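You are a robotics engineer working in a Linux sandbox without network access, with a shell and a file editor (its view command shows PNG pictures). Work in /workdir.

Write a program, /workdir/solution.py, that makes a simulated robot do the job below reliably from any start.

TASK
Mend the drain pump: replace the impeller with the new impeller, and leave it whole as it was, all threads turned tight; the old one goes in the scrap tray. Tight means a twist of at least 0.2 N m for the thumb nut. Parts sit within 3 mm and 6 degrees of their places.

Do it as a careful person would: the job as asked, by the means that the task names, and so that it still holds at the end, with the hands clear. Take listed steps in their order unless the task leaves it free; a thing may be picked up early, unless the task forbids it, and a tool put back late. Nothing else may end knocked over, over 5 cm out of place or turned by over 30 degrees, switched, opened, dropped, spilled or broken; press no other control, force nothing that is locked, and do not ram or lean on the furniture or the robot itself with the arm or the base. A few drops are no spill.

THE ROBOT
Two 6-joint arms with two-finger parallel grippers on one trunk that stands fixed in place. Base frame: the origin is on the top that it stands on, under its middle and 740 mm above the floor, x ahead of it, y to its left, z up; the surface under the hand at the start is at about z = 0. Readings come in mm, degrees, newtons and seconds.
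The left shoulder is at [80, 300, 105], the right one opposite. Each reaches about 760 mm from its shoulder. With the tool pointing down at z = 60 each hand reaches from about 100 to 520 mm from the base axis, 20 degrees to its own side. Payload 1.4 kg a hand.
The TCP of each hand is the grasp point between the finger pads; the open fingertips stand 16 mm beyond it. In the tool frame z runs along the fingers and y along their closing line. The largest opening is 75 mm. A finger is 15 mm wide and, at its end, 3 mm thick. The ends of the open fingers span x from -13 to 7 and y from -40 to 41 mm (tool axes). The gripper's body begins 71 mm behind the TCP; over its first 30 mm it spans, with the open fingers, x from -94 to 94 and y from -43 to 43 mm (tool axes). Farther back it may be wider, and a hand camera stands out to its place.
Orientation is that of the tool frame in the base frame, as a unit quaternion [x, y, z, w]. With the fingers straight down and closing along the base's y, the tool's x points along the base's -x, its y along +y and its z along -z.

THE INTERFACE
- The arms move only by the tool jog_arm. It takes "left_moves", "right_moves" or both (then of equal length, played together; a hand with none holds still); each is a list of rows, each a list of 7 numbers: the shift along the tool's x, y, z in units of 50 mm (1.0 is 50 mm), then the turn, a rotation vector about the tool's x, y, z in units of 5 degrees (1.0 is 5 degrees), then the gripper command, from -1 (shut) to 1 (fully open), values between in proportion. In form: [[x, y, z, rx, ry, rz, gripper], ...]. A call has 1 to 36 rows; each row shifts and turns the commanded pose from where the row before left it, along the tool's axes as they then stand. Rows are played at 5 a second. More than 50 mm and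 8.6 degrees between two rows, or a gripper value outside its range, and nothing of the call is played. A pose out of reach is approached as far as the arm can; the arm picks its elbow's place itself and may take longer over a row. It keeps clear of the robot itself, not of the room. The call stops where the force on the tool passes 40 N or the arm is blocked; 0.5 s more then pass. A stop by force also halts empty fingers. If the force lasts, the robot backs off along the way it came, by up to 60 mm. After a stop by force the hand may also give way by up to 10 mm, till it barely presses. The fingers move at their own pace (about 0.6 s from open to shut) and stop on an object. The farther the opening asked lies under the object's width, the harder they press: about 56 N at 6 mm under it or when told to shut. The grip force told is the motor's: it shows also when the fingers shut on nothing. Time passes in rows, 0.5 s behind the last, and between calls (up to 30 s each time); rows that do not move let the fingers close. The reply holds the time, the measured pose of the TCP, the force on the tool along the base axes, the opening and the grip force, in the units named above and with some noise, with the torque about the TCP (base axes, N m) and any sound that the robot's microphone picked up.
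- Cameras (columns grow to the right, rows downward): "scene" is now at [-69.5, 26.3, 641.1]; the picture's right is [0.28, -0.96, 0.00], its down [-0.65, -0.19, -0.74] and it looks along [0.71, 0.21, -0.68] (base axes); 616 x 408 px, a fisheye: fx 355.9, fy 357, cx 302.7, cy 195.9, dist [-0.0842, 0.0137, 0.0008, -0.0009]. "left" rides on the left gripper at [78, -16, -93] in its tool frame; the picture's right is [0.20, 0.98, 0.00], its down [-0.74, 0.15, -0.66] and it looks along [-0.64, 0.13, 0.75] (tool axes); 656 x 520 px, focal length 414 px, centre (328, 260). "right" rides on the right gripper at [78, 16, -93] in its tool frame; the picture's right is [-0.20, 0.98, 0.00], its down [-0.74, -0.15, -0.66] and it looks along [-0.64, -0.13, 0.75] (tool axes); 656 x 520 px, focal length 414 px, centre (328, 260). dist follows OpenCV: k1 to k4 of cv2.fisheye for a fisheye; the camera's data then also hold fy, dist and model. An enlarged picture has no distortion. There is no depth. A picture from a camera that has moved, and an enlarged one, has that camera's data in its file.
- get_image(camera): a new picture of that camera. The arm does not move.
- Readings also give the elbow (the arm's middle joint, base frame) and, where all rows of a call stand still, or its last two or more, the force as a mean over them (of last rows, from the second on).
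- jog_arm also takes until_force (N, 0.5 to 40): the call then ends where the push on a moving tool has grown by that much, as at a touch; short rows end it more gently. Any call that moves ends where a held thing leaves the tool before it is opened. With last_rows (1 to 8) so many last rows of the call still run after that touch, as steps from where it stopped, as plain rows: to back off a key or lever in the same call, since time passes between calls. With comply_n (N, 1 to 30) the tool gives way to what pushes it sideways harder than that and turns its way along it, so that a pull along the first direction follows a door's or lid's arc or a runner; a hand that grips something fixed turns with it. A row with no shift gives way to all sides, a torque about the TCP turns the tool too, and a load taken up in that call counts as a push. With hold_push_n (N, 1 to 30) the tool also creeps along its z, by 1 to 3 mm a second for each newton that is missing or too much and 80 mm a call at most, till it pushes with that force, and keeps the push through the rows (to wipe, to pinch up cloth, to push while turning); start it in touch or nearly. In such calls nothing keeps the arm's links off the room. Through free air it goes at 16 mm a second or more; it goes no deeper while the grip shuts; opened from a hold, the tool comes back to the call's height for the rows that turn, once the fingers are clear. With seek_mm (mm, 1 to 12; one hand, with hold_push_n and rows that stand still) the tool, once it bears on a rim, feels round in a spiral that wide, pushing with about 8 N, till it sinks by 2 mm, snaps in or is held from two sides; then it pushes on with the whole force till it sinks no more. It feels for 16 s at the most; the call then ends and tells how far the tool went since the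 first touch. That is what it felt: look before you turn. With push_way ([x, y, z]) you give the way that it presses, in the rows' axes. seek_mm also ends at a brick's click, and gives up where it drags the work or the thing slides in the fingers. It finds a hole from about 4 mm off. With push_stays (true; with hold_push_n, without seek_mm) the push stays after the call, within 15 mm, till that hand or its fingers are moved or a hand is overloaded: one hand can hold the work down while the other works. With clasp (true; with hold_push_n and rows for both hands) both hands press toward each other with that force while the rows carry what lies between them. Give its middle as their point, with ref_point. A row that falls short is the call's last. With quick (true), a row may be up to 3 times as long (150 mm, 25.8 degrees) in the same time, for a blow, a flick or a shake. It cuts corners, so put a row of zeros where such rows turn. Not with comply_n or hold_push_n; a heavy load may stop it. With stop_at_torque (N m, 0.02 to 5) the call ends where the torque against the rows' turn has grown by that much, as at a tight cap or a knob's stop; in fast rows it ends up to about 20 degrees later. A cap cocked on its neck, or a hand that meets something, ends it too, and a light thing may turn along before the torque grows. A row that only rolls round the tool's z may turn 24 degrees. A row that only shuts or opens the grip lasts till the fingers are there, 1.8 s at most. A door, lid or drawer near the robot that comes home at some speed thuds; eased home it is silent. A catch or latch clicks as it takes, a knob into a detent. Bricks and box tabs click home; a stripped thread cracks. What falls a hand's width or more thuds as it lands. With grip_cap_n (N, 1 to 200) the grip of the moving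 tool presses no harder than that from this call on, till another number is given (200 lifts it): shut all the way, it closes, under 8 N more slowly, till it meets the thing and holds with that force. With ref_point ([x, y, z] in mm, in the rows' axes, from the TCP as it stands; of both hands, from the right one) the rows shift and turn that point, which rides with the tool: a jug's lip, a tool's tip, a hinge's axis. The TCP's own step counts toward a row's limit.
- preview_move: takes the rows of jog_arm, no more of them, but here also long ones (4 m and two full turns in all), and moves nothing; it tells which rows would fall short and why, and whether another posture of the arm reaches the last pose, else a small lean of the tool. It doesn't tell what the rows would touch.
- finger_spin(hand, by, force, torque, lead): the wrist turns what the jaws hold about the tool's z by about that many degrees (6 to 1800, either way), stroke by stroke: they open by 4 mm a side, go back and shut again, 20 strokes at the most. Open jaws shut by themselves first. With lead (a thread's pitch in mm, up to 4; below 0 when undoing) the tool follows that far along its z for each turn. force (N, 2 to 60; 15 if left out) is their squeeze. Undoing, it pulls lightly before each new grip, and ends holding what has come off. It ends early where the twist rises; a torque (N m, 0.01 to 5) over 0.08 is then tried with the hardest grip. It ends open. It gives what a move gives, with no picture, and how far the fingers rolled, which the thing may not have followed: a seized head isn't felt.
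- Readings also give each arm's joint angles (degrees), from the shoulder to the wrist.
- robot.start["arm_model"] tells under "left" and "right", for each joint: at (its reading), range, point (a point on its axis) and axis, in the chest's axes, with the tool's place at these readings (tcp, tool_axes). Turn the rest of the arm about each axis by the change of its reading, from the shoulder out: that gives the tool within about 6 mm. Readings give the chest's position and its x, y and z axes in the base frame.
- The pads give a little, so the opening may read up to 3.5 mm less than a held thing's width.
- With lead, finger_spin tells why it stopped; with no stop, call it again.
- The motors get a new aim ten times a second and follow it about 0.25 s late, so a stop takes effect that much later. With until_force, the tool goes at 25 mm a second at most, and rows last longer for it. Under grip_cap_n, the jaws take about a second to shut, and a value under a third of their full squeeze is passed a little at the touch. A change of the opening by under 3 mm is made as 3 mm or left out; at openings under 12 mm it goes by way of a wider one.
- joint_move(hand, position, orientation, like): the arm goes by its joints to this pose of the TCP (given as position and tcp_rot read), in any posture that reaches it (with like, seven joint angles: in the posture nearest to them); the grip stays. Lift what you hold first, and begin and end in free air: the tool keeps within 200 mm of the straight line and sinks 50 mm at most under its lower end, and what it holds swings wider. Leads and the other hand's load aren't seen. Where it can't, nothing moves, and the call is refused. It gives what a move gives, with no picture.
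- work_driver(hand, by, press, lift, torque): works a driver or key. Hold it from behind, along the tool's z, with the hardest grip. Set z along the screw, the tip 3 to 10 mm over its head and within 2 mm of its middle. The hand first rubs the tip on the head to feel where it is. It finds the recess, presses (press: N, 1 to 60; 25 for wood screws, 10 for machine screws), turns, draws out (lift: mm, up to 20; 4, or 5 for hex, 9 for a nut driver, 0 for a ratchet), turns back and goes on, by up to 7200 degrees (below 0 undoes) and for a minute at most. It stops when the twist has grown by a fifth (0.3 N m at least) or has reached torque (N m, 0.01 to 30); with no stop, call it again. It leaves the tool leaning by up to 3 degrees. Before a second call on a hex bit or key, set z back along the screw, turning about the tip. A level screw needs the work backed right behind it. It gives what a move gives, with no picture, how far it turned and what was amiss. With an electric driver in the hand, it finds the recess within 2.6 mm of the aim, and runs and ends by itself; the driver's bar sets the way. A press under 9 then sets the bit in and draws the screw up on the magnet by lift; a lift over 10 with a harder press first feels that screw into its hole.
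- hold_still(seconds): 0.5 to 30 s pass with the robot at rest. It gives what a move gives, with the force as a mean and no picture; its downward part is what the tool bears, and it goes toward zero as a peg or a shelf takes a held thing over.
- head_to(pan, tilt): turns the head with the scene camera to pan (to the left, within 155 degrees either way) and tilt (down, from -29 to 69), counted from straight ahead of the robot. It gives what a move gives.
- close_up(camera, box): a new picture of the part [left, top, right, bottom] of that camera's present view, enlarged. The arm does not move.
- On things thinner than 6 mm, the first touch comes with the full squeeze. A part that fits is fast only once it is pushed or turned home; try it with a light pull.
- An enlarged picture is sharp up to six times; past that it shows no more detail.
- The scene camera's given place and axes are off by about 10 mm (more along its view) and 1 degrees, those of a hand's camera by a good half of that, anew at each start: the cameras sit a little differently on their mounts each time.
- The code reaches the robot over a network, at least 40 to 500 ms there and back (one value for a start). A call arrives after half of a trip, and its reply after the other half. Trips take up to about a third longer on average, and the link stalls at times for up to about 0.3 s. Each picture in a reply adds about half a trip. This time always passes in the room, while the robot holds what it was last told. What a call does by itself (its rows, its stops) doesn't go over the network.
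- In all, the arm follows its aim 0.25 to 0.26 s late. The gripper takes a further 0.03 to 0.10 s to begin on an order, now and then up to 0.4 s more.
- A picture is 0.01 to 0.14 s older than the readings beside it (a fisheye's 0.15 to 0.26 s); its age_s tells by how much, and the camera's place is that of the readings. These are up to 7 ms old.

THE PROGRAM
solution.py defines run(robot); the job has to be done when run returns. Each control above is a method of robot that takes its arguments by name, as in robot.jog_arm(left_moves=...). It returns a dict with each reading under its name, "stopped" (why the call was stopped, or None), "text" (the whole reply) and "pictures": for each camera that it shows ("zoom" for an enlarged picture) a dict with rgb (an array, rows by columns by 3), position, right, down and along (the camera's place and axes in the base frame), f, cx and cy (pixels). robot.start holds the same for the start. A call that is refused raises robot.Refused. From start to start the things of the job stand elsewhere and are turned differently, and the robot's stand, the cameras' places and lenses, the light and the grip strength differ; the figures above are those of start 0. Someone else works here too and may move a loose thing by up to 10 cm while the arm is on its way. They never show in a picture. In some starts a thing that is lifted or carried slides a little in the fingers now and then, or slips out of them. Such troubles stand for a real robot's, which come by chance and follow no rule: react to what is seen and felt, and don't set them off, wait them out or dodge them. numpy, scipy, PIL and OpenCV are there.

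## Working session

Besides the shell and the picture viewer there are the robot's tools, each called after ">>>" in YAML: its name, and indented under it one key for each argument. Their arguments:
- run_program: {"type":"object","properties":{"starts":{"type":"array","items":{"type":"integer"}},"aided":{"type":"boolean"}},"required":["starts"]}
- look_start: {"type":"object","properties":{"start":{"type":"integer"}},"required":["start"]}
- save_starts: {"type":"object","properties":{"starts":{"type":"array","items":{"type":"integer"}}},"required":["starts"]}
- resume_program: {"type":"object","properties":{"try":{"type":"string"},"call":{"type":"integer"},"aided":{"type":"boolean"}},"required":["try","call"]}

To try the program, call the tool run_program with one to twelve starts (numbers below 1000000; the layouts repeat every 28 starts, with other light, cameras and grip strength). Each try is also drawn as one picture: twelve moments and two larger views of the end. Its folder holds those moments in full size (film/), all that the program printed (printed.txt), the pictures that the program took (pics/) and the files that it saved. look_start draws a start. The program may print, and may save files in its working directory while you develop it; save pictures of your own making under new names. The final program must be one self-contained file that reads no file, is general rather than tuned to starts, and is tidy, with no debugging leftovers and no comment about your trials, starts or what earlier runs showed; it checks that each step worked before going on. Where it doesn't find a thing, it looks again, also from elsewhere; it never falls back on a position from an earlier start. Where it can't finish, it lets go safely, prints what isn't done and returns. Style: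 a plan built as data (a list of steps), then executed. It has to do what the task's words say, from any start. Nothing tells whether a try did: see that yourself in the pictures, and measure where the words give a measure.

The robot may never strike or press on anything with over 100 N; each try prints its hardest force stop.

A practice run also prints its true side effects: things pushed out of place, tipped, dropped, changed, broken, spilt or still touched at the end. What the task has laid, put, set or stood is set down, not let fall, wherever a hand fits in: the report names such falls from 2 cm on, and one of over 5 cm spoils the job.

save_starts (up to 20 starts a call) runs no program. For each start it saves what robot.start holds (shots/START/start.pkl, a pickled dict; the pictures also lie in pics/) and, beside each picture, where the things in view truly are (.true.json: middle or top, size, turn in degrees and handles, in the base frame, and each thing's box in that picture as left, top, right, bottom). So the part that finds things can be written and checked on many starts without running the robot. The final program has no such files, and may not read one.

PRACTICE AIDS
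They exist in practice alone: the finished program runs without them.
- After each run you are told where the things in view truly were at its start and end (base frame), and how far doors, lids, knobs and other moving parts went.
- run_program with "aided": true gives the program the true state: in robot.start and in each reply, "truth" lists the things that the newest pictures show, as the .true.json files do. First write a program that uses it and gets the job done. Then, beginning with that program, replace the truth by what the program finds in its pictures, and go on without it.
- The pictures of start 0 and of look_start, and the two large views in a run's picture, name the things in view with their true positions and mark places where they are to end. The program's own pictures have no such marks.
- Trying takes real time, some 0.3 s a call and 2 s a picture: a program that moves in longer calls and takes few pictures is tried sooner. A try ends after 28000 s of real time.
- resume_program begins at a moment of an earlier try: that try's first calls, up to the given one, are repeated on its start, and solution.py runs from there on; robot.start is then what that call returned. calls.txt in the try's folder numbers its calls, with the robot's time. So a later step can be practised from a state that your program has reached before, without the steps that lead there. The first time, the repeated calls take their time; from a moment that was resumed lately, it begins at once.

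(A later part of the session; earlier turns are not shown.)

```bash
cd /workdir && ls && ls src dev && cat mk.sh && cat src/10_geometry.py src/20_shapes.py
```

```text
dev
mk.sh
mont.py
pics
runs
shots
solution.py
src
start0
dev:
__pycache__
base0.py
bundle.py
bundle2.py
calls.py
dbg.py
e1.py
e10.py
e11.py
e12.py
e13.py
e14.py
e15.py
e16.py
e17.py
e2.py
e3.py
e4.py
e5.py
e6.py
e7.py
e8.py
e9.py
fric.py
hdr.py
kin.py
lib.py
model0.py
stiff.py
vis0.py
vis1.py
x0.py

src:
10_geometry.py
20_shapes.py
30_vision.py
40_arm.py
#!/bin/bash
# mk.sh exp.py : src + debug + experiment
cd /workdir; cat src/*.py dev/dbg.py "$@" > solution.py
"""Mend the drain pump: swap its impeller, scrap the old one, and close it up tight.

Lengths are in mm and angles in degrees. A pose is a 4 x 4 matrix.
"""
from collections import namedtuple

import cv2
import numpy as np
from scipy.spatial.transform import Rotation


class Trouble(Exception):
    """A step did not work."""


# ---------------------------------------------------------------- geometry

def rx(angle):
    c, s = np.cos(np.radians(angle)), np.sin(np.radians(angle))
    return np.array([[1, 0, 0], [0, c, -s], [0, s, c]])


def ry(angle):
    c, s = np.cos(np.radians(angle)), np.sin(np.radians(angle))
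    return np.array([[c, 0, s], [0, 1, 0], [-s, 0, c]])


def rz(angle):
    c, s = np.cos(np.radians(angle)), np.sin(np.radians(angle))
    return np.array([[c, -s, 0], [s, c, 0], [0, 0, 1]])


def frame(R=np.eye(3), p=(0, 0, 0)):
    T = np.eye(4)
    T[:3, :3], T[:3, 3] = R, p
    return T


def shift(x=0, y=0, z=0):
    return frame(p=(x, y, z))


def inv(T):
    return frame(T[:3, :3].T, -T[:3, :3].T @ T[:3, 3])


def act(T, points):
    return np.asarray(points, float) @ T[:3, :3].T + T[:3, 3]


def twist(v):
    return frame(Rotation.from_rotvec(v[3:], degrees=True).as_matrix(), v[:3])


def untwist(T):
    return np.r_[T[:3, 3], Rotation.from_matrix(T[:3, :3]).as_rotvec(degrees=True)]


def norm(v, axis=None):
    return np.linalg.norm(v, axis=axis)


def wrap(angle, period=360):
    return (angle + period / 2) % period - period / 2


def heading(T):
    return np.degrees(np.arctan2(T[1, 0], T[0, 0]))


def lean(T):
    """The angle between a pose's z and the upright."""
    return np.degrees(np.arccos(np.clip(T[2, 2], -1, 1)))


def standing(xy, yaw=0, z=0):
    return frame(rz(yaw), (xy[0], xy[1], z))


def pointing_down(p, yaw, tilt=0):
    """A tool pose; with a tilt the fingers point away from the hand's camera."""
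    return frame(rz(yaw) @ np.diag([-1., 1, -1]) @ ry(-tilt), p)


def between(A, B, mm, degrees=6):
    """Poses along the straight way from A to B, without A."""
    v = untwist(inv(A) @ B)
    n = int(np.ceil(max(norm(v[:3]) / mm, norm(v[3:]) / degrees, 1e-6)))
    return [A @ twist(v * (i + 1) / n) for i in range(n)]


# -------------------------------------------------------------- kinematics

SIDE = {'left': 1, 'right': -1}
LIMITS = np.array([[-148, 173], [-88, 118], [2, 175], [-88, 88], [2, 178], [-118, 118]], float)
UPPER_ARM, FOREARM, FOREARM_BEND, WRIST = 264.0, 252.24, 13.76, 74.0
WRIST_TO_TCP = np.array([44.2, 0, 166.2])


def arm_root(side):
    return np.array([60., 300 * SIDE[side], 105])


def arm_chain(side, q):
    """The tool's pose, and the places of shoulder, elbow and both wrist joints."""
    s = SIDE[side]
    R = rz(-s * q[0])
    joints = [arm_root(side) + R @ [20, 0, 0]]
    links = (0, 0, UPPER_ARM), ry(-FOREARM_BEND) @ [0, 0, FOREARM], (0, 0, WRIST)
    for angle, link in zip(q[1:4], links):
        R = R @ ry(angle)
        joints.append(joints[-1] + R @ link)
    R = R @ rx(-s * (q[4] - 90)) @ rz(-s * q[5])
    return frame(R, joints[-1] + R @ WRIST_TO_TCP), np.array(joints)


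def forward(side, q):
    return arm_chain(side, q)[0]


def inverse(side, T):
    """Joint angles for a tool pose; beyond reach, the elbow's angle is out of range."""
    s, R = SIDE[side], T[:3, :3]
    w = T[:3, 3] - R @ WRIST_TO_TCP - arm_root(side)
    swing = np.degrees(np.arctan2(w[1], w[0]))
    R = rz(-swing) @ R
    yaw = np.degrees(np.arcsin(np.clip(-R[1, 2], -1, 1)))
    pitch = np.degrees(np.arctan2(R[0, 2], R[2, 2])) % 360
    R = rx(-yaw) @ ry(-pitch) @ R
    roll = np.degrees(np.arctan2(R[1, 0], R[0, 0]))
    out = np.hypot(w[0], w[1]) - 20 - WRIST * np.sin(np.radians(pitch))
    up = w[2] - WRIST * np.cos(np.radians(pitch))
    c = (out ** 2 + up ** 2 - UPPER_ARM ** 2 - FOREARM ** 2) / (2 * UPPER_ARM * FOREARM)
    bend = np.arccos(c) if abs(c) <= 1 else -1.
    shoulder = np.degrees(np.arctan2(out, up) - np.arctan2(FOREARM * np.sin(bend), UPPER_ARM + FOREARM * c))
    elbow = np.degrees(bend) + FOREARM_BEND
    return np.array([-s * swing, shoulder, elbow, pitch - shoulder - elbow, 90 - s * yaw, -s * roll])


def joint_room(q):
    """How far the nearest joint is from its end."""
    return min((q - LIMITS[:, 0]).min(), (LIMITS[:, 1] - q).min())


# ------------------------------------------------------------------ shapes

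Solid = namedtuple('Solid', 'round colour R centre half')
ROD_AXES = {'x': ry(90), 'y': rx(-90), 'z': np.eye(3)}


def rod(colour, radius, low, high, at=(0, 0), axis='z'):
    centre = np.insert(np.array(at, float), 'xyz'.index(axis), (low + high) / 2)
    return Solid(True, colour, ROD_AXES[axis], centre, np.array([radius, radius, (high - low) / 2]))


def block(colour, x, y, z, R=np.eye(3)):
    spans = np.array([x, y, z], float)
    return Solid(False, colour, R, R @ spans.mean(1), (spans[:, 1] - spans[:, 0]) / 2)


def both(size):
    return -size, size


def hole(radius, z, at=(0, 0)):
    return rod('black', radius, z, z + .05, at)


def impeller(colour):
    vanes = [block(colour, both(18.5), both(1), (0, 12), rz(angle)) for angle in (0, 60, 120)]
    return [rod(colour, 18.9, 0, 1.8), rod(colour, 7.2, 0, 23.8), *vanes]


# Each shape stands on z = 0, with the line of the pump's two studs along x.
STUD, STUD_TOP, SHAFT_TOP = 46, 138, 79
BASE = [
    block('slate', both(75), both(49.9), (0, 4.5)),
    block('black', both(29.9), both(22.1), (4.5, 33)),
    block('copper', both(18), (22, 42.8), (8.7, 39.6)),
    rod('black', 17, 33, 52.5),
    rod('black', 32.9, 52.5, 59.1),
    block('black', both(55.2), both(10.1), (53.6, 58.7)),
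    rod('red', 29.1, 59.1, 64.1),
    hole(23.2, 64.1),
    rod('steel', 2.9, 64.1, 77.3),
    *[rod('steel', 4, 4.5, 6.2, (x, y)) for x in both(65.5) for y in both(40.2)],
    *[rod('steel', 2.6, 58.7, 137.1, (x, 0)) for x in both(STUD)]]
VOLUTE = [
    rod('grey', 27.9, 0, 30),
    block('grey', both(40), both(1.5), (0, 30)),
    rod('grey', 9.3, 0, 65.7, (18.5, 13.6), 'x'),
    *[rod('grey', 8, 0, 30, (x, 0)) for x in both(STUD)],
    *[hole(3.4, 30, (x, 0)) for x in both(STUD)],
    hole(9.2, 30)]
CHAMBER = [
    rod('blue', 27.6, 0, 26.1),
    block('blue', both(40), both(1.5), (0, 28.7)),
    rod('blue', 9.4, -67.5, 0, (-18.2, 14.2), 'x'),
    rod('black', 20.4, 26.1, 29.9),
    block('black', both(2.8), both(17.8), (29.9, 33.4)),
    *[rod('blue', 8, 0, 29.9, (x, 0)) for x in both(STUD)],
    *[hole(3.4, 29.9, (x, 0)) for x in both(STUD)]]
NUT = [rod('brass', 12.7, 5.4, 15), rod('brass', 7.1, 0, 5.4), hole(3, 15)]

# The outer front edge and the inner back edge of a finger; y counts from its pad.
FINGER_EDGES = (
    np.array([[5.4, 3.53, 14], [5.38, 4.59, 8], [5.4, 6.01, 0], [5.32, 7.45, -8], [5.62, 10.31, -16],
              [5.56, 14.6, -26], [5.6, 18.75, -36], [5.54, 22.99, -46]]),
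    np.array([[-9.17, .06, 14], [-21.84, .37, 0], [-34.64, 1.33, -14], [-47.53, 2.17, -28]]))
```

```bash
cd /workdir && cat src/30_vision.py src/40_arm.py
```

```text
# ------------------------------------------------ fitting shapes to pictures

Edges = namedtuple('Edges', 'points pixels normals weights')
Fit = namedtuple('Fit', 'pose cov score count')


class Picture:
    """A picture without distortion. Poses given to it are in its camera's frame."""

    def __init__(self, data):
        self.rgb, self.f = data['rgb'], data['f']
        self.centre = np.array([data['cx'], data['cy']]) - .5
        self.size = np.array(self.rgb.shape[1::-1])
        U, _, V = np.linalg.svd(np.c_[data['right'], data['down'], data['along']])
        self.camera = frame(U @ V, data['position'])
        self.hidden = np.zeros(self.rgb.shape[:2], np.uint8)
        root = np.sqrt(cv2.GaussianBlur(self.rgb.astype(np.float32), (0, 0), .7) + 8)
        grey = root.mean(2, keepdims=True)
        self.tones = np.concatenate([grey, 1.2 * (root - grey)], 2)
        self.ridge_maps = None

    def project(self, points):
        return points[..., :2] / np.maximum(points[..., 2:], 1) * self.f + self.centre

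    def rays(self, pixels):
        return np.c_[(pixels - self.centre) / self.f, np.ones(len(pixels))]

    def hide(self, points, margin):
        """Leave the hull of these points out of all fits."""
        hull = cv2.convexHull(self.project(points).clip(-5000, 5000).astype(np.int32))
        cv2.fillConvexPoly(self.hidden, hull, 1)
        cv2.polylines(self.hidden, [hull], True, 1, 2 * margin)

    def shows(self, pixels):
        inside = ((pixels > 4) & (pixels < self.size - 5)).all(1)
        u, v = pixels[inside].round().astype(int).T
        inside[inside] = self.hidden[v, u] == 0
        return inside

    def cast(self, bodies, pixels):
        """Depth, solid's number and face normal of the first thing under each pixel."""
        rays = self.rays(pixels)
        depth, which, normal = np.full(len(rays), 1e9), np.full(len(rays), -1), np.zeros((len(rays), 3))
        for k, (solid, T) in enumerate((s, T) for shape, T in bodies for s in shape):
            R = T[:3, :3] @ solid.R
            o, d = -(act(T, solid.centre) @ R) / solid.half, rays @ R / solid.half
            d[abs(d) < 1e-12] = 1e-12
            a, b = (-1 - o) / d, (1 - o) / d
            near, far = np.minimum(a, b), np.maximum(a, b)
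            if solid.round:
                A, B = d[:, 0] ** 2 + d[:, 1] ** 2, d[:, :2] @ o[:2]
                D = B * B - A * (o[:2] @ o[:2] - 1)
                root = np.sqrt(np.maximum(D, 0))
                near[:, 0] = near[:, 1] = np.where(D > 0, (-B - root) / A, 1e9)
                far[:, 0] = far[:, 1] = (root - B) / A
            t = near.max(1)
            hit = np.flatnonzero((t < far.min(1)) & (t > 0) & (t < depth))
            face = near[hit].argmax(1)
            n = np.eye(3)[face] * -np.sign(d[hit])
            if solid.round:
                n = np.where(face[:, None] < 2, (o + t[hit, None] * d[hit]) * [1, 1, 0], n)
            depth[hit], which[hit], normal[hit] = t[hit], k, n @ R.T
        return depth, which, normal

    def across(self, T, points, tangents):
        """Pixels and edge normals of points, and whether their edge is seen from its side."""
        seen = act(T, points)
        pixels = self.project(seen)
        step = self.project(act(T, points + .1 * tangents)) - pixels
        length = norm(step, 1) + 1e-9
        return pixels, step[:, ::-1] * [1, -1] / length[:, None], (seen[:, 2] > 20) & (length * seen[:, 2] > .02 * self.f)

    def edges(self, shape, T, others=(), gap=3.5):
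        """The edges of a shape that should show, every few pixels."""
        step = gap * norm(act(T, shape[0].centre)) / self.f
        lines = [outline(solid, inv(T)[:3, 3], step) for solid in shape]
        points, tangents = (np.vstack(part) for part in zip(*lines))
        owner = np.repeat(np.arange(len(shape)), [len(p) for p, _ in lines])
        pixels, normals, ok = self.across(T, points, tangents)
        ok &= self.shows(pixels)
        points, owner, pixels, normals = points[ok], owner[ok], pixels[ok], normals[ok]
        bodies = [(shape, T), *others]
        beside = pixels + np.array([-2.5, -.3, .3, 2.5])[:, None, None] * normals
        depth, which, face = self.cast(bodies, beside.reshape(-1, 2))
        depth, which, face = depth.reshape(4, -1), which.reshape(4, -1), face.reshape(4, -1, 3)
        colour = np.array([s.colour for body in bodies for s in body[0]] + [''])[which]
        crease = ((face[:-1] * face[1:]).sum(2) < .6) & (which[:-1] >= 0) & (which[1:] >= 0)
        contrast = colour[:-1] != colour[1:]
        ok = (which[1:3] == owner).any(0) & (depth[1:3].min(0) > act(T, points)[:, 2] - 2.5)
        ok &= ~(crease | contrast)[::2].any(0)
        ok &= contrast[1] | ((crease[1] | (abs(depth[1] - depth[2]) > 4)) & (colour[1] != 'black'))
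        return Edges(points[ok], pixels[ok], normals[ok], np.where(contrast[1], 1, .5)[ok])

    def match(self, edges, reach):
        """For each edge point the nearest strong change of tone across it, and its strength."""
        steps = np.arange(-reach - 2, reach + 2.01, .5)
        along, profile = edges.normals[:, ::-1] * [1, -1], 0
        for k in (-1.2, 0, 1.2):
            at = ((edges.pixels + k * along)[:, None] + steps[:, None] * edges.normals[:, None]).astype(np.float32)
            profile = profile + cv2.remap(self.tones, at, None, cv2.INTER_LINEAR, borderMode=cv2.BORDER_REPLICATE) / 3
        change, steps = norm(profile[:, 4:] - profile[:, :-4], 2), steps[3:-3]
        before, here, after = change[:, :-2], change[:, 1:-1], change[:, 2:]
        merit = ((here >= after) & (here > before)) * np.minimum(here, 2) * np.exp(-.5 * (steps / (.8 * reach)) ** 2)
        best = np.arange(len(merit)), merit.argmax(1)
        a, b, c = before[best], here[best], after[best]
        offset = steps[best[1]] + .25 * np.clip((a - c) / np.minimum(a - 2 * b + c, -1e-6), -1, 1)
        return edges.pixels + offset[:, None] * edges.normals, (merit[best] > 0) * np.clip((b - .25) / .75, 0, 1)

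    def ridges(self):
        """Half-size maps of edge strength, for eight directions."""
        if self.ridge_maps is None:
            soft = cv2.GaussianBlur(self.tones, (0, 0), 1.2)
            gx, gy = cv2.Sobel(soft, -1, 1, 0) / 8, cv2.Sobel(soft, -1, 0, 1) / 8
            maps = []
            for angle in np.arange(8) * np.pi / 8:
                c, s = np.float32([np.cos(angle), np.sin(angle)])
                m = np.clip(norm(gx * c + gy * s, 2) - 1.5 * norm(gy * c - gx * s, 2), 0, .35) * (self.hidden == 0)
                m = cv2.GaussianBlur(cv2.dilate(m, np.ones((3, 3))), (0, 0), 1.5)[::2, ::2]
                maps.append(m - .7 * cv2.blur(m, (15, 15)))
            self.ridge_maps = np.array(maps)
        return self.ridge_maps

    def slide(self, edges, T, reach, scales):
        """Poses, best first, got by sliding and scaling the edges over the picture."""
        k, pad = int(reach / 2), 40
        maps = np.pad(self.ridges(), ((0, 0), (k + pad, k + pad), (k + pad, k + pad)))
        way = np.round(np.arctan2(edges.normals[:, 1], edges.normals[:, 0]) / np.pi * 8).astype(int) % 8
        middle, found = act(T, edges.points.mean(0)), []
        for scale in scales:
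            scaled = frame(p=middle * (1 / scale - 1)) @ T
            at = (self.project(act(scaled, edges.points)) / 2).round().astype(int) + pad
            at = at.clip(0, np.array(maps.shape[:0:-1]) - 2 * k - 1)
            votes = sum(w * maps[a, v:v + 2 * k + 1, u:u + 2 * k + 1] for (u, v), a, w in zip(at, way, edges.weights))
            v, u = np.unravel_index(votes.argmax(), votes.shape)
            step = np.array([u - k, v - k]) * 2 * middle[2] / scale / self.f
            found.append((votes.max(), shift(*step) @ scaled))
        return [T for _, T in sorted(found, key=lambda pair: -pair[0])]

    def refine(self, edges_at, expected, cov, T, reaches):
        """Pull a pose onto the picture's edges; cov tells how far it may be from the expected one."""
        trust = np.linalg.inv(cov)
        for reach in reaches:
            edges = edges_at(T)
            if len(edges.points) < 12:
                return Fit(expected, cov, 0, 0)
            goals, strength = self.match(edges, reach)
            strength = strength * edges.weights
            for _ in range(4):
                seen = act(T, edges.points)
                miss = ((goals - self.project(seen)) * edges.normals).sum(1)
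                slope = np.c_[edges.normals, -(edges.normals * seen[:, :2]).sum(1) / seen[:, 2]]
                slope = slope * (self.f / seen[:, 2:]) @ T[:3, :3]
                J = np.c_[slope, np.radians(np.cross(edges.points, slope))]
                w = strength / (1 + (miss / max(.6, reach / 3)) ** 2) ** 2 / 3
                H = J.T @ (J * w[:, None]) + trust
                T = T @ twist(np.linalg.solve(H, J.T @ (w * miss) - trust @ untwist(inv(expected) @ T)))
        return Fit(T, np.linalg.inv(H), (strength * (abs(miss) < 1)).sum() / edges.weights.sum(), len(miss))

    def fit(self, edges_at, expected, cov, wide=0, scales=(.89, .925, .96, 1, 1.04, 1.08, 1.12)):
        """The best pose near the expected one, or within so many pixels of it."""
        starts, edges = [expected], edges_at(expected)
        if wide and len(edges.points) >= 12:
            starts += self.slide(edges, expected, wide, scales)[:3]
        return max((self.refine(edges_at, expected, cov, T, (10, 8, 6, 4, 3, 2)) for T in starts), key=lambda f: f.score)


def outline(solid, eye, step):
    """Points and tangents on a solid's edges and silhouettes."""
    points, tangents = [], []

    def line(through, axis):
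        n = max(1, int(2 * solid.half[axis] / step))
        row = np.tile(np.array(through, float), (n, 1))
        row[:, axis] = (np.arange(n) + .5) / n * 2 - 1
        points.append(row)
        tangents.append(np.tile(np.eye(3)[axis], (n, 1)))

    if solid.round:
        a = np.linspace(0, 2 * np.pi, max(10, int(2 * np.pi * solid.half[0] / step)), endpoint=False)
        for end in both(1):
            points.append(np.c_[np.cos(a), np.sin(a), np.full(len(a), end)])
            tangents.append(np.c_[-np.sin(a), np.cos(a), 0 * a])
        x, y, _ = (eye - solid.centre) @ solid.R / solid.half
        if np.hypot(x, y) > 1:
            for a in np.arctan2(y, x) + np.array(both(np.arccos(1 / np.hypot(x, y)))):
                line((np.cos(a), np.sin(a), 0), 2)
    else:
        for axis in range(3):
            for u in both(1):
                for v in both(1):
                    line(np.insert([u, v], axis, 0), axis)
    return np.vstack(points) * solid.half @ solid.R.T + solid.centre, np.vstack(tangents) @ solid.R.T


def finger_edges(picture, T, width):
    """The silhouettes of both fingers, as their own camera sees them."""
    points, tangents = [], []
    for side in both(1):
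        for line in FINGER_EDGES:
            line = (line + [0, width / 2, 0]) * [1, side, 1]
            for a, b in zip(line[:-1], line[1:]):
                n = int(abs(a[2] - b[2]) / 1.5)
                points.append(a + (np.arange(n)[:, None] + .5) / n * (b - a))
                tangents.append(np.tile((b - a) / norm(b - a), (n, 1)))
    points = np.vstack(points)
    pixels, normals, ok = picture.across(T, points, np.vstack(tangents))
    ok &= picture.shows(pixels) & ((points[:, 0] > 0) | (np.sign(points[:, 1]) * inv(T)[1, 3] < width / 2 - 6))
    return Edges(points[ok], pixels[ok], normals[ok], np.ones(ok.sum()))


def hide_gripper(picture, T, width):
    tip = [[5.4, 0, 17], [-7, 0, 17], [5.4, 3, 17], [5.4, 7.5, -8], [5.4, 0, -8], [-29, 1, -8]]
    root = [[5.4, 7.5, -8], [5.4, 0, -8], [-29, 1, -8], [5.5, 26, -52], [5.5, 26, -70], [5.5, 2, -70], [-78, 4, -60]]
    for side in both(1):
        for hull in (tip, root):
            picture.hide(act(T, (np.array(hull) + [0, width / 2, 0]) * [1, side, 1]), 4)
    picture.hide(act(T, [[x, y, z] for x in (-100, 4) for y in both(62) for z in (-57, -75)]), 4)


def spread(*deviations):
    return np.diag(np.square(np.array(deviations, float)))


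# --------------------------------------------------------------------- arms

OPEN, SHUT = 75., 0.


class Arm:
    """One soft arm. Its true joint angles are its readings plus offsets that its camera keeps up to date."""

    def __init__(self, robot, side):
        self.robot, self.side, self.opening = robot, side, OPEN
        self.offsets, self.doubt = np.zeros(6), spread(1.2, 1.5, 1.5, 2.5, 2, 2.5)
        self.friction = np.array([.35, .4, .4, .65, .55, .4])
        self.sag, self.push = np.zeros(6), np.zeros(6)
        self.q = None
        self.note(robot.start)
        self.command = forward(side, self.q)
        self.mount = inv(self.command) @ Picture(robot.start['pictures'][side]).camera
        self.eye = self.mount

    def note(self, reply):
        R = Rotation.from_quat(reply[self.side + '_tcp_rot']).as_matrix()
        q = inverse(self.side, frame(R, reply[self.side + '_position']))
        if self.q is not None:
            moved = norm(q - self.q)
            self.doubt = self.doubt + spread(.5, .6, .6, .7, .6, .7) * min(1, .03 + moved / 40)
        self.q, self.width, self.angles = q, reply[self.side + '_width'], list(reply[self.side + '_joint angles'])
        self.force = np.array(reply[self.side + '_force'])
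        self.moment = np.array(reply[self.side + '_moment'])
        return reply

    @property
    def pose(self):
        return forward(self.side, self.q + self.offsets)

    def joints(self, T):
        """The readings at which the tool truly has this pose."""
        return inverse(self.side, T) - self.offsets

    def rows(self, aims, mm=30, degrees=7):
        rows, grip = [], float(np.clip(self.opening / OPEN * 2 - 1, -1, 1))
        for aim in aims:
            for T in between(self.command, aim, mm, degrees):
                rows.append([*(untwist(inv(self.command) @ T) / [50, 50, 50, 5, 5, 5]).tolist(), grip])
                self.command = T
        return rows

    def jog(self, rows, **options):
        for i in range(0, len(rows), 36):
            reply = self.note(self.robot.jog_arm(**{self.side + '_moves': rows[i:i + 36]}, **options))
            if reply['stopped'] or 'out of reach' in reply['text']:
                self.resume_command()
                break
        return reply

    def follow(self, path, **options):
        """Go through joint readings, leading each joint by what its friction holds back."""
        aims, last = [], self.q
        for q in path:
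            self.push = self.friction * np.clip((q - last) / .15, -1, 1)
            aim = np.clip(q + self.sag + self.push, LIMITS[:, 0] + .3, LIMITS[:, 1] - .3)
            aims.append(forward(self.side, aim))
            last = q
        return self.jog(self.rows(aims, 45, 8.3), **options)

    def line(self, T, mm=20, **options):
        """Move the tool straight to a pose, by so many mm a row."""
        return self.follow([self.joints(P) for P in between(self.pose, T, mm)], **options)

    def settle(self, T, mm=1., degrees=.6, tries=5):
        """Nudge the tool until its readings put it at a pose."""
        goal = self.joints(T)
        for _ in range(tries):
            miss = untwist(inv(self.pose) @ T)
            if norm(miss[:3]) < mm and norm(miss[3:]) < degrees:
                break
            error = goal - self.q
            way = np.sign(error) * (abs(error) > .05)
            self.push = np.where(way == np.sign(self.push), self.push + .8 * error, .7 * way * self.friction)
            self.jog(self.rows([forward(self.side, goal + self.sag + self.push)]))

    def fingers(self, opening, **options):
        self.opening = opening
        return self.jog(self.rows([self.command] * (4 if opening == SHUT else 1)), **options)

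    def resume_command(self):
        """Make the commanded pose known again, after a call that moved it by itself."""
        self.command, self.push = forward(self.side, self.q + self.sag), np.zeros(6)
        self.note(self.robot.joint_move(
            hand=self.side, like=self.angles, position=self.command[:3, 3].tolist(),
            orientation=Rotation.from_matrix(self.command[:3, :3]).as_quat().tolist()))

    def look(self):
        picture = Picture(self.robot.get_image(camera=self.side)['pictures'][self.side])
        picture.camera = self.pose @ self.eye
        hide_gripper(picture, inv(self.eye), self.width)
        return picture

    def find_eye(self):
        """Measure where the camera sits on the hand, from the fingers in its picture."""
        picture = Picture(self.robot.get_image(camera=self.side)['pictures'][self.side])
        fit = picture.fit(lambda T: finger_edges(picture, T, self.width), inv(self.mount),
                          spread(8, 8, 8, .4, .4, .4), 70, np.arange(.84, 1.19, .03))
        if fit.score > .7:
            self.eye = inv(fit.pose)
        return fit.score > .7

    def sight(self, picture, shape, place, others=(), wide=0, slack=np.zeros((6, 6))):
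        """Correct the joint offsets by a shape, and its place as far as slack allows. Returns the fit and the place."""
        def view(offsets):
            return inv(forward(self.side, self.q + offsets) @ self.eye) @ place
        expected = view(self.offsets)
        J = np.array([untwist(inv(expected) @ view(self.offsets + .01 * e)) / .01 for e in np.eye(6)]).T
        prior = J @ self.doubt @ J.T + slack
        fit = picture.fit(lambda T: picture.edges(shape, T, others), expected, prior, wide)
        if fit.score > .5:
            place = place @ twist(slack @ np.linalg.solve(prior, untwist(inv(expected) @ fit.pose)))
            picture.camera = place @ inv(fit.pose)
            self.offsets = inverse(self.side, picture.camera @ inv(self.eye)) - self.q
            gain = np.linalg.solve(prior, J @ self.doubt).T
            self.doubt = self.doubt - gain @ (prior - fit.cov) @ gain.T
        return fit, place


def moved(shape, T):
    return [s._replace(R=T[:3, :3] @ s.R, centre=act(T, s.centre)) for s in shape]
```

```bash
cd /workdir && cat dev/dbg.py dev/x0.py dev/lib.py
```

```text
# development only: logging, overlays
import pickle, sys, time, os
np.set_printoptions(precision=2,suppress=True,linewidth=200)
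LOGF=open('log.txt','a') if os.path.basename(os.getcwd()).count('_start') else sys.stdout
def log(*a): print(*a,file=LOGF,flush=True)
def overlay(pic,edges_at,fit,scale=1):
    im=cv2.resize((255*(pic.rgb/255.)**.8).astype('uint8'),None,fx=scale,fy=scale,interpolation=cv2.INTER_CUBIC)
    e=edges_at(fit.pose)
    if len(e.points):
        g,w=pic.match(e,2); ok=(norm(g-e.pixels,1)<1)&(w>0)
        for p,o in zip(e.pixels,ok): cv2.circle(im,tuple(int(x) for x in ((p+.5)*scale-.5)*16),12,(0,255,0) if o else (255,0,255),-1,cv2.LINE_AA,4)
    return im
class Rec:
    n=0; truth=None
    def __init__(s,robot):
        s.r=robot; s.start=robot.start; s.Refused=robot.Refused; s.calls=[]; s.last=robot.start; s.truth=robot.start.get('truth')
    def __getattr__(s,name):
        def f(**k):
            try: r=getattr(s.r,name)(**k)
            except s.Refused as e:
                log('REFUSED',name,e); raise
            Rec.n+=1
            e={a:b for a,b in r.items() if a!='pictures'}
            if r.get('truth'): s.truth=r['truth']
            with open('calls.pkl','ab') as F: pickle.dump((Rec.n,name,k,e),F)
            h=k.get('hand') or ('left' if 'left_moves' in k else 'right' if 'right_moves' in k else None)
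            opts={a:b for a,b in k.items() if not a.endswith('moves') and a not in('hand','position','orientation')}
            if h and h+'_position' in r:
                extra=[l for l in r['text'].split('\n') if not l.startswith(('t:','left_','right_','chest','head pan')) and 'joints allow' not in l]
                log(f"#{Rec.n} t{r['t']} {name[:6]} {h[0]} n{len(k.get(h+'_moves',[]))}",r[h+'_position'],'F',r[h+'_force'],r[h+'_moment'],'w',r[h+'_width'],r[h+'_grip_force'],opts or '',*extra)
                s.last=r
            else: log(f'#{Rec.n}',name,opts)
            for p in r.get('pictures',{}).values(): p['n']=Rec.n
            return r
        return f
_init=Picture.__init__
def _i(s,d): _init(s,d); s.n=d.get('n',0); s.k=0; s.data=d
Picture.__init__=_i
_fit=Picture.fit
def _f(s,edges_at,expected,cov,*a,**k):
    t=time.time(); f=_fit(s,edges_at,expected,cov,*a,**k); s.k+=1
    log(f'   fit {s.n}.{s.k} {sys._getframe(1).f_code.co_name} score {f.score:.2f} n {f.count} moved',untwist(inv(expected)@f.pose),'sd',np.sqrt(np.diag(f.cov)),f'{time.time()-t:.1f}s')
    if LOGF is not sys.stdout: cv2.imwrite(f'fit{s.n:04d}_{s.k}.jpg',overlay(s,edges_at,f)[...,::-1],[1,92])
    return f
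Picture.fit=_f
def true(robot,name): return [t for t in robot.truth if t['name']==name]
def tell(robot,*names):
    log('   TRUTH',[(t['name'],t['centre'],t['yaw'],t['tilt']) for t in robot.truth if 'centre' in t and any(n in t['name'] for n in names)])
def keep(name,**k): pickle.dump(k,open(name+'.pkl','wb'))
def keep_view(name,arm,pic,**k): keep(name,data=pic.data,camera=pic.camera,hidden=pic.hidden,eye=arm.eye,pose=arm.pose,width=arm.width,**k)
def save_arm(name,*arms,**k): keep(name,arms=[{a:b for a,b in x.__dict__.items() if a!='robot'} for x in arms],n=Rec.n,**k); log('SAVED',name,'at call',Rec.n)
def load_arm(path,robot):
    d=pickle.load(open(path,'rb')); out=[]
    for a in d['arms']: x=Arm.__new__(Arm); x.__dict__.update(a); x.robot=robot; out.append(x)
    Rec.n=d['n']; return out,d
def pumpshape(n):
    parts=[BASE,moved(VOLUTE,shift(z=65)),moved(CHAMBER,shift(z=95)),moved(NUT,shift(STUD,0,125)),moved(NUT,shift(-STUD,0,125))]
    return sum(parts[:n],[])
# exploration helpers
def qrows(A,path):
    aims,last=[],A.q
    for q in path:
        A.push=A.friction*np.clip((q-last)/.15,-1,1); aims.append(forward(A.side,np.clip(q+A.push,LIMITS[:,0]+.3,LIMITS[:,1]-.3))); last=q
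    return A.rows(aims,60,25)
def jmove(A,T,deg=5):
    q=A.joints(T); n=int(abs(q-A.q).max()/deg)+1
    if joint_room(q)<0: log('NO ROOM',q)
    return A.follow([A.q+(q-A.q)*(i+1)/n for i in range(n)])
def held(A,shape,G,cov=None):
    pic=A.look(); f=pic.fit(lambda T: pic.edges(shape,T),inv(A.eye)@G,spread(3,3,3,3,3,3) if cov is None else cov,30)
    log('held',untwist(inv(G)@A.eye@f.pose),f.score); return A.eye@f.pose,pic
def setdown(A,T):
    A.line(shift(z=12)@T,15)
    o=A.line(shift(z=-10)@T,3,until_force=5); log('touch at',A.pose[:3,3],'want',T[:3,3],o['stopped'])
    A.note(A.robot.hold_still(seconds=.5))
def release(A,w,up=40):
    A.fingers(w); A.line(shift(z=up)@A.pose,10); log('cmd-q',inverse(A.side,A.command)-A.q,'push',A.push); A.resume_command(); log('cmd-q',inverse(A.side,A.command)-A.q)
def pinch(p,yaw,tilt=0,at=(-4,0,8)): return pointing_down(p,yaw,tilt)@shift(*-np.array(at,float))
def zoom(r,side,pic,pt,half=70):
    u,v=pic.project(act(inv(pic.camera),pt)).clip(half,pic.size-half); r.close_up(camera=side,box=[int(u-half),int(v-half),int(u+half),int(v+half)])
def tips(p,yaw,tilt): return shift(z=9*np.sin(np.radians(tilt))+1)@pointing_down(p,yaw,tilt)@shift(2.5,0,-17)
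def pick(A,shape,place,zt,yaw,tilt,w,grip=0,yaws=(0,)):
    A.opening=w
    for h,sl,wide in ((45,10,50),(14,3,0)):
        T=tips(act(place,(0,0,zt)),yaw,tilt); A.line(shift(z=h)@T,15); pic=A.look()
        if len(yaws)>1:
            E=inv(pic.camera)@place; a=max(yaws,key=lambda a: pic.fit(lambda T: pic.edges(shape,T),E@frame(rz(a)),spread(6,6,5,2,2,8),wide).score); place=place@frame(rz(a)); yaws=(0,)
        f,place=A.sight(pic,shape,place,wide=wide,slack=spread(sl,sl,0,0,0,sl/2)); log('place',place[:3,3],heading(place))
    T=tips(act(place,(0,0,zt)),yaw,tilt); A.line(T,6); A.sight(A.look(),shape,place); A.settle(T,1.2,1,2); log('miss',untwist(inv(T)@A.pose))
    G=inv(A.pose)@place; A.fingers(grip); A.line(shift(z=40)@A.pose,10); G,_=held(A,shape,G,spread(3,3,3,1.5,1.5,3)); return G
def gauge(A,S,W,shape,G,seat,free):
    pic=A.look(); A.sight(pic,S,W,[(shape,inv(A.eye)@G)],wide=0)
    f=pic.fit(lambda T: pic.edges(shape,T),inv(A.eye)@G,spread(.7,.7,.7,.5,.5,.5 if not free else .01)); G=A.eye@f.pose
    e=untwist(inv(seat)@A.pose@G); log('GAUGE',e); return G,e
def mate(A,S,W,shape,G,seat,entry,free=False):
    for h in (14,7,3):
        A.line(shift(z=entry+h)@seat@inv(G),6); G,e=gauge(A,S,W,shape,G,seat,free)
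    for k in range(3):
        if norm(e[:2])<.7 and abs(e[5])<.7: break
        A.settle(shift(z=entry+2)@seat@inv(G),.5,.5,1); G,e=gauge(A,S,W,shape,G,seat,free)
    return G
import glob,sys
_src=''.join(open(f).read() for f in sorted(glob.glob('/workdir/src/*.py')))
exec(compile(_src,'src','exec'))
import pickle,time,os,json
from PIL import Image
np.set_printoptions(precision=2,suppress=True,linewidth=200)
def overlay(pic,edges_at,T,scale=1):
    im=cv2.resize((255*(pic.rgb/255.)**.8).astype('uint8'),None,fx=scale,fy=scale,interpolation=cv2.INTER_CUBIC)
    e=edges_at(T)
    if len(e.points):
        g,w=pic.match(e,2); ok=(norm(g-e.pixels,1)<1)&(w>0)
        for p,o in zip(e.pixels,ok): cv2.circle(im,tuple(int(x) for x in ((p+.5)*scale-.5)*16),12,(0,255,0) if o else (255,0,255),-1,cv2.LINE_AA,4)
    return im
def view(path):
    d=pickle.load(open(path,'rb')); p=Picture(d['data']); p.camera=d['camera']; p.hidden=d['hidden']; p.d=d; return p
def loadpic(png):
    d=json.load(open(png[:-4]+'.json')); d['rgb']=np.array(Image.open(png).convert('RGB')); return d
def sheet(ims,out,cols=3):
    h=max(i.shape[0] for i in ims); w=max(i.shape[1] for i in ims); M=np.zeros((h*((len(ims)+cols-1)//cols),w*cols,3),'uint8')
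    for k,i in enumerate(ims): M[k//cols*h:k//cols*h+i.shape[0],k%cols*w:k%cols*w+i.shape[1]]=i
    Image.fromarray(M).save(out)
```

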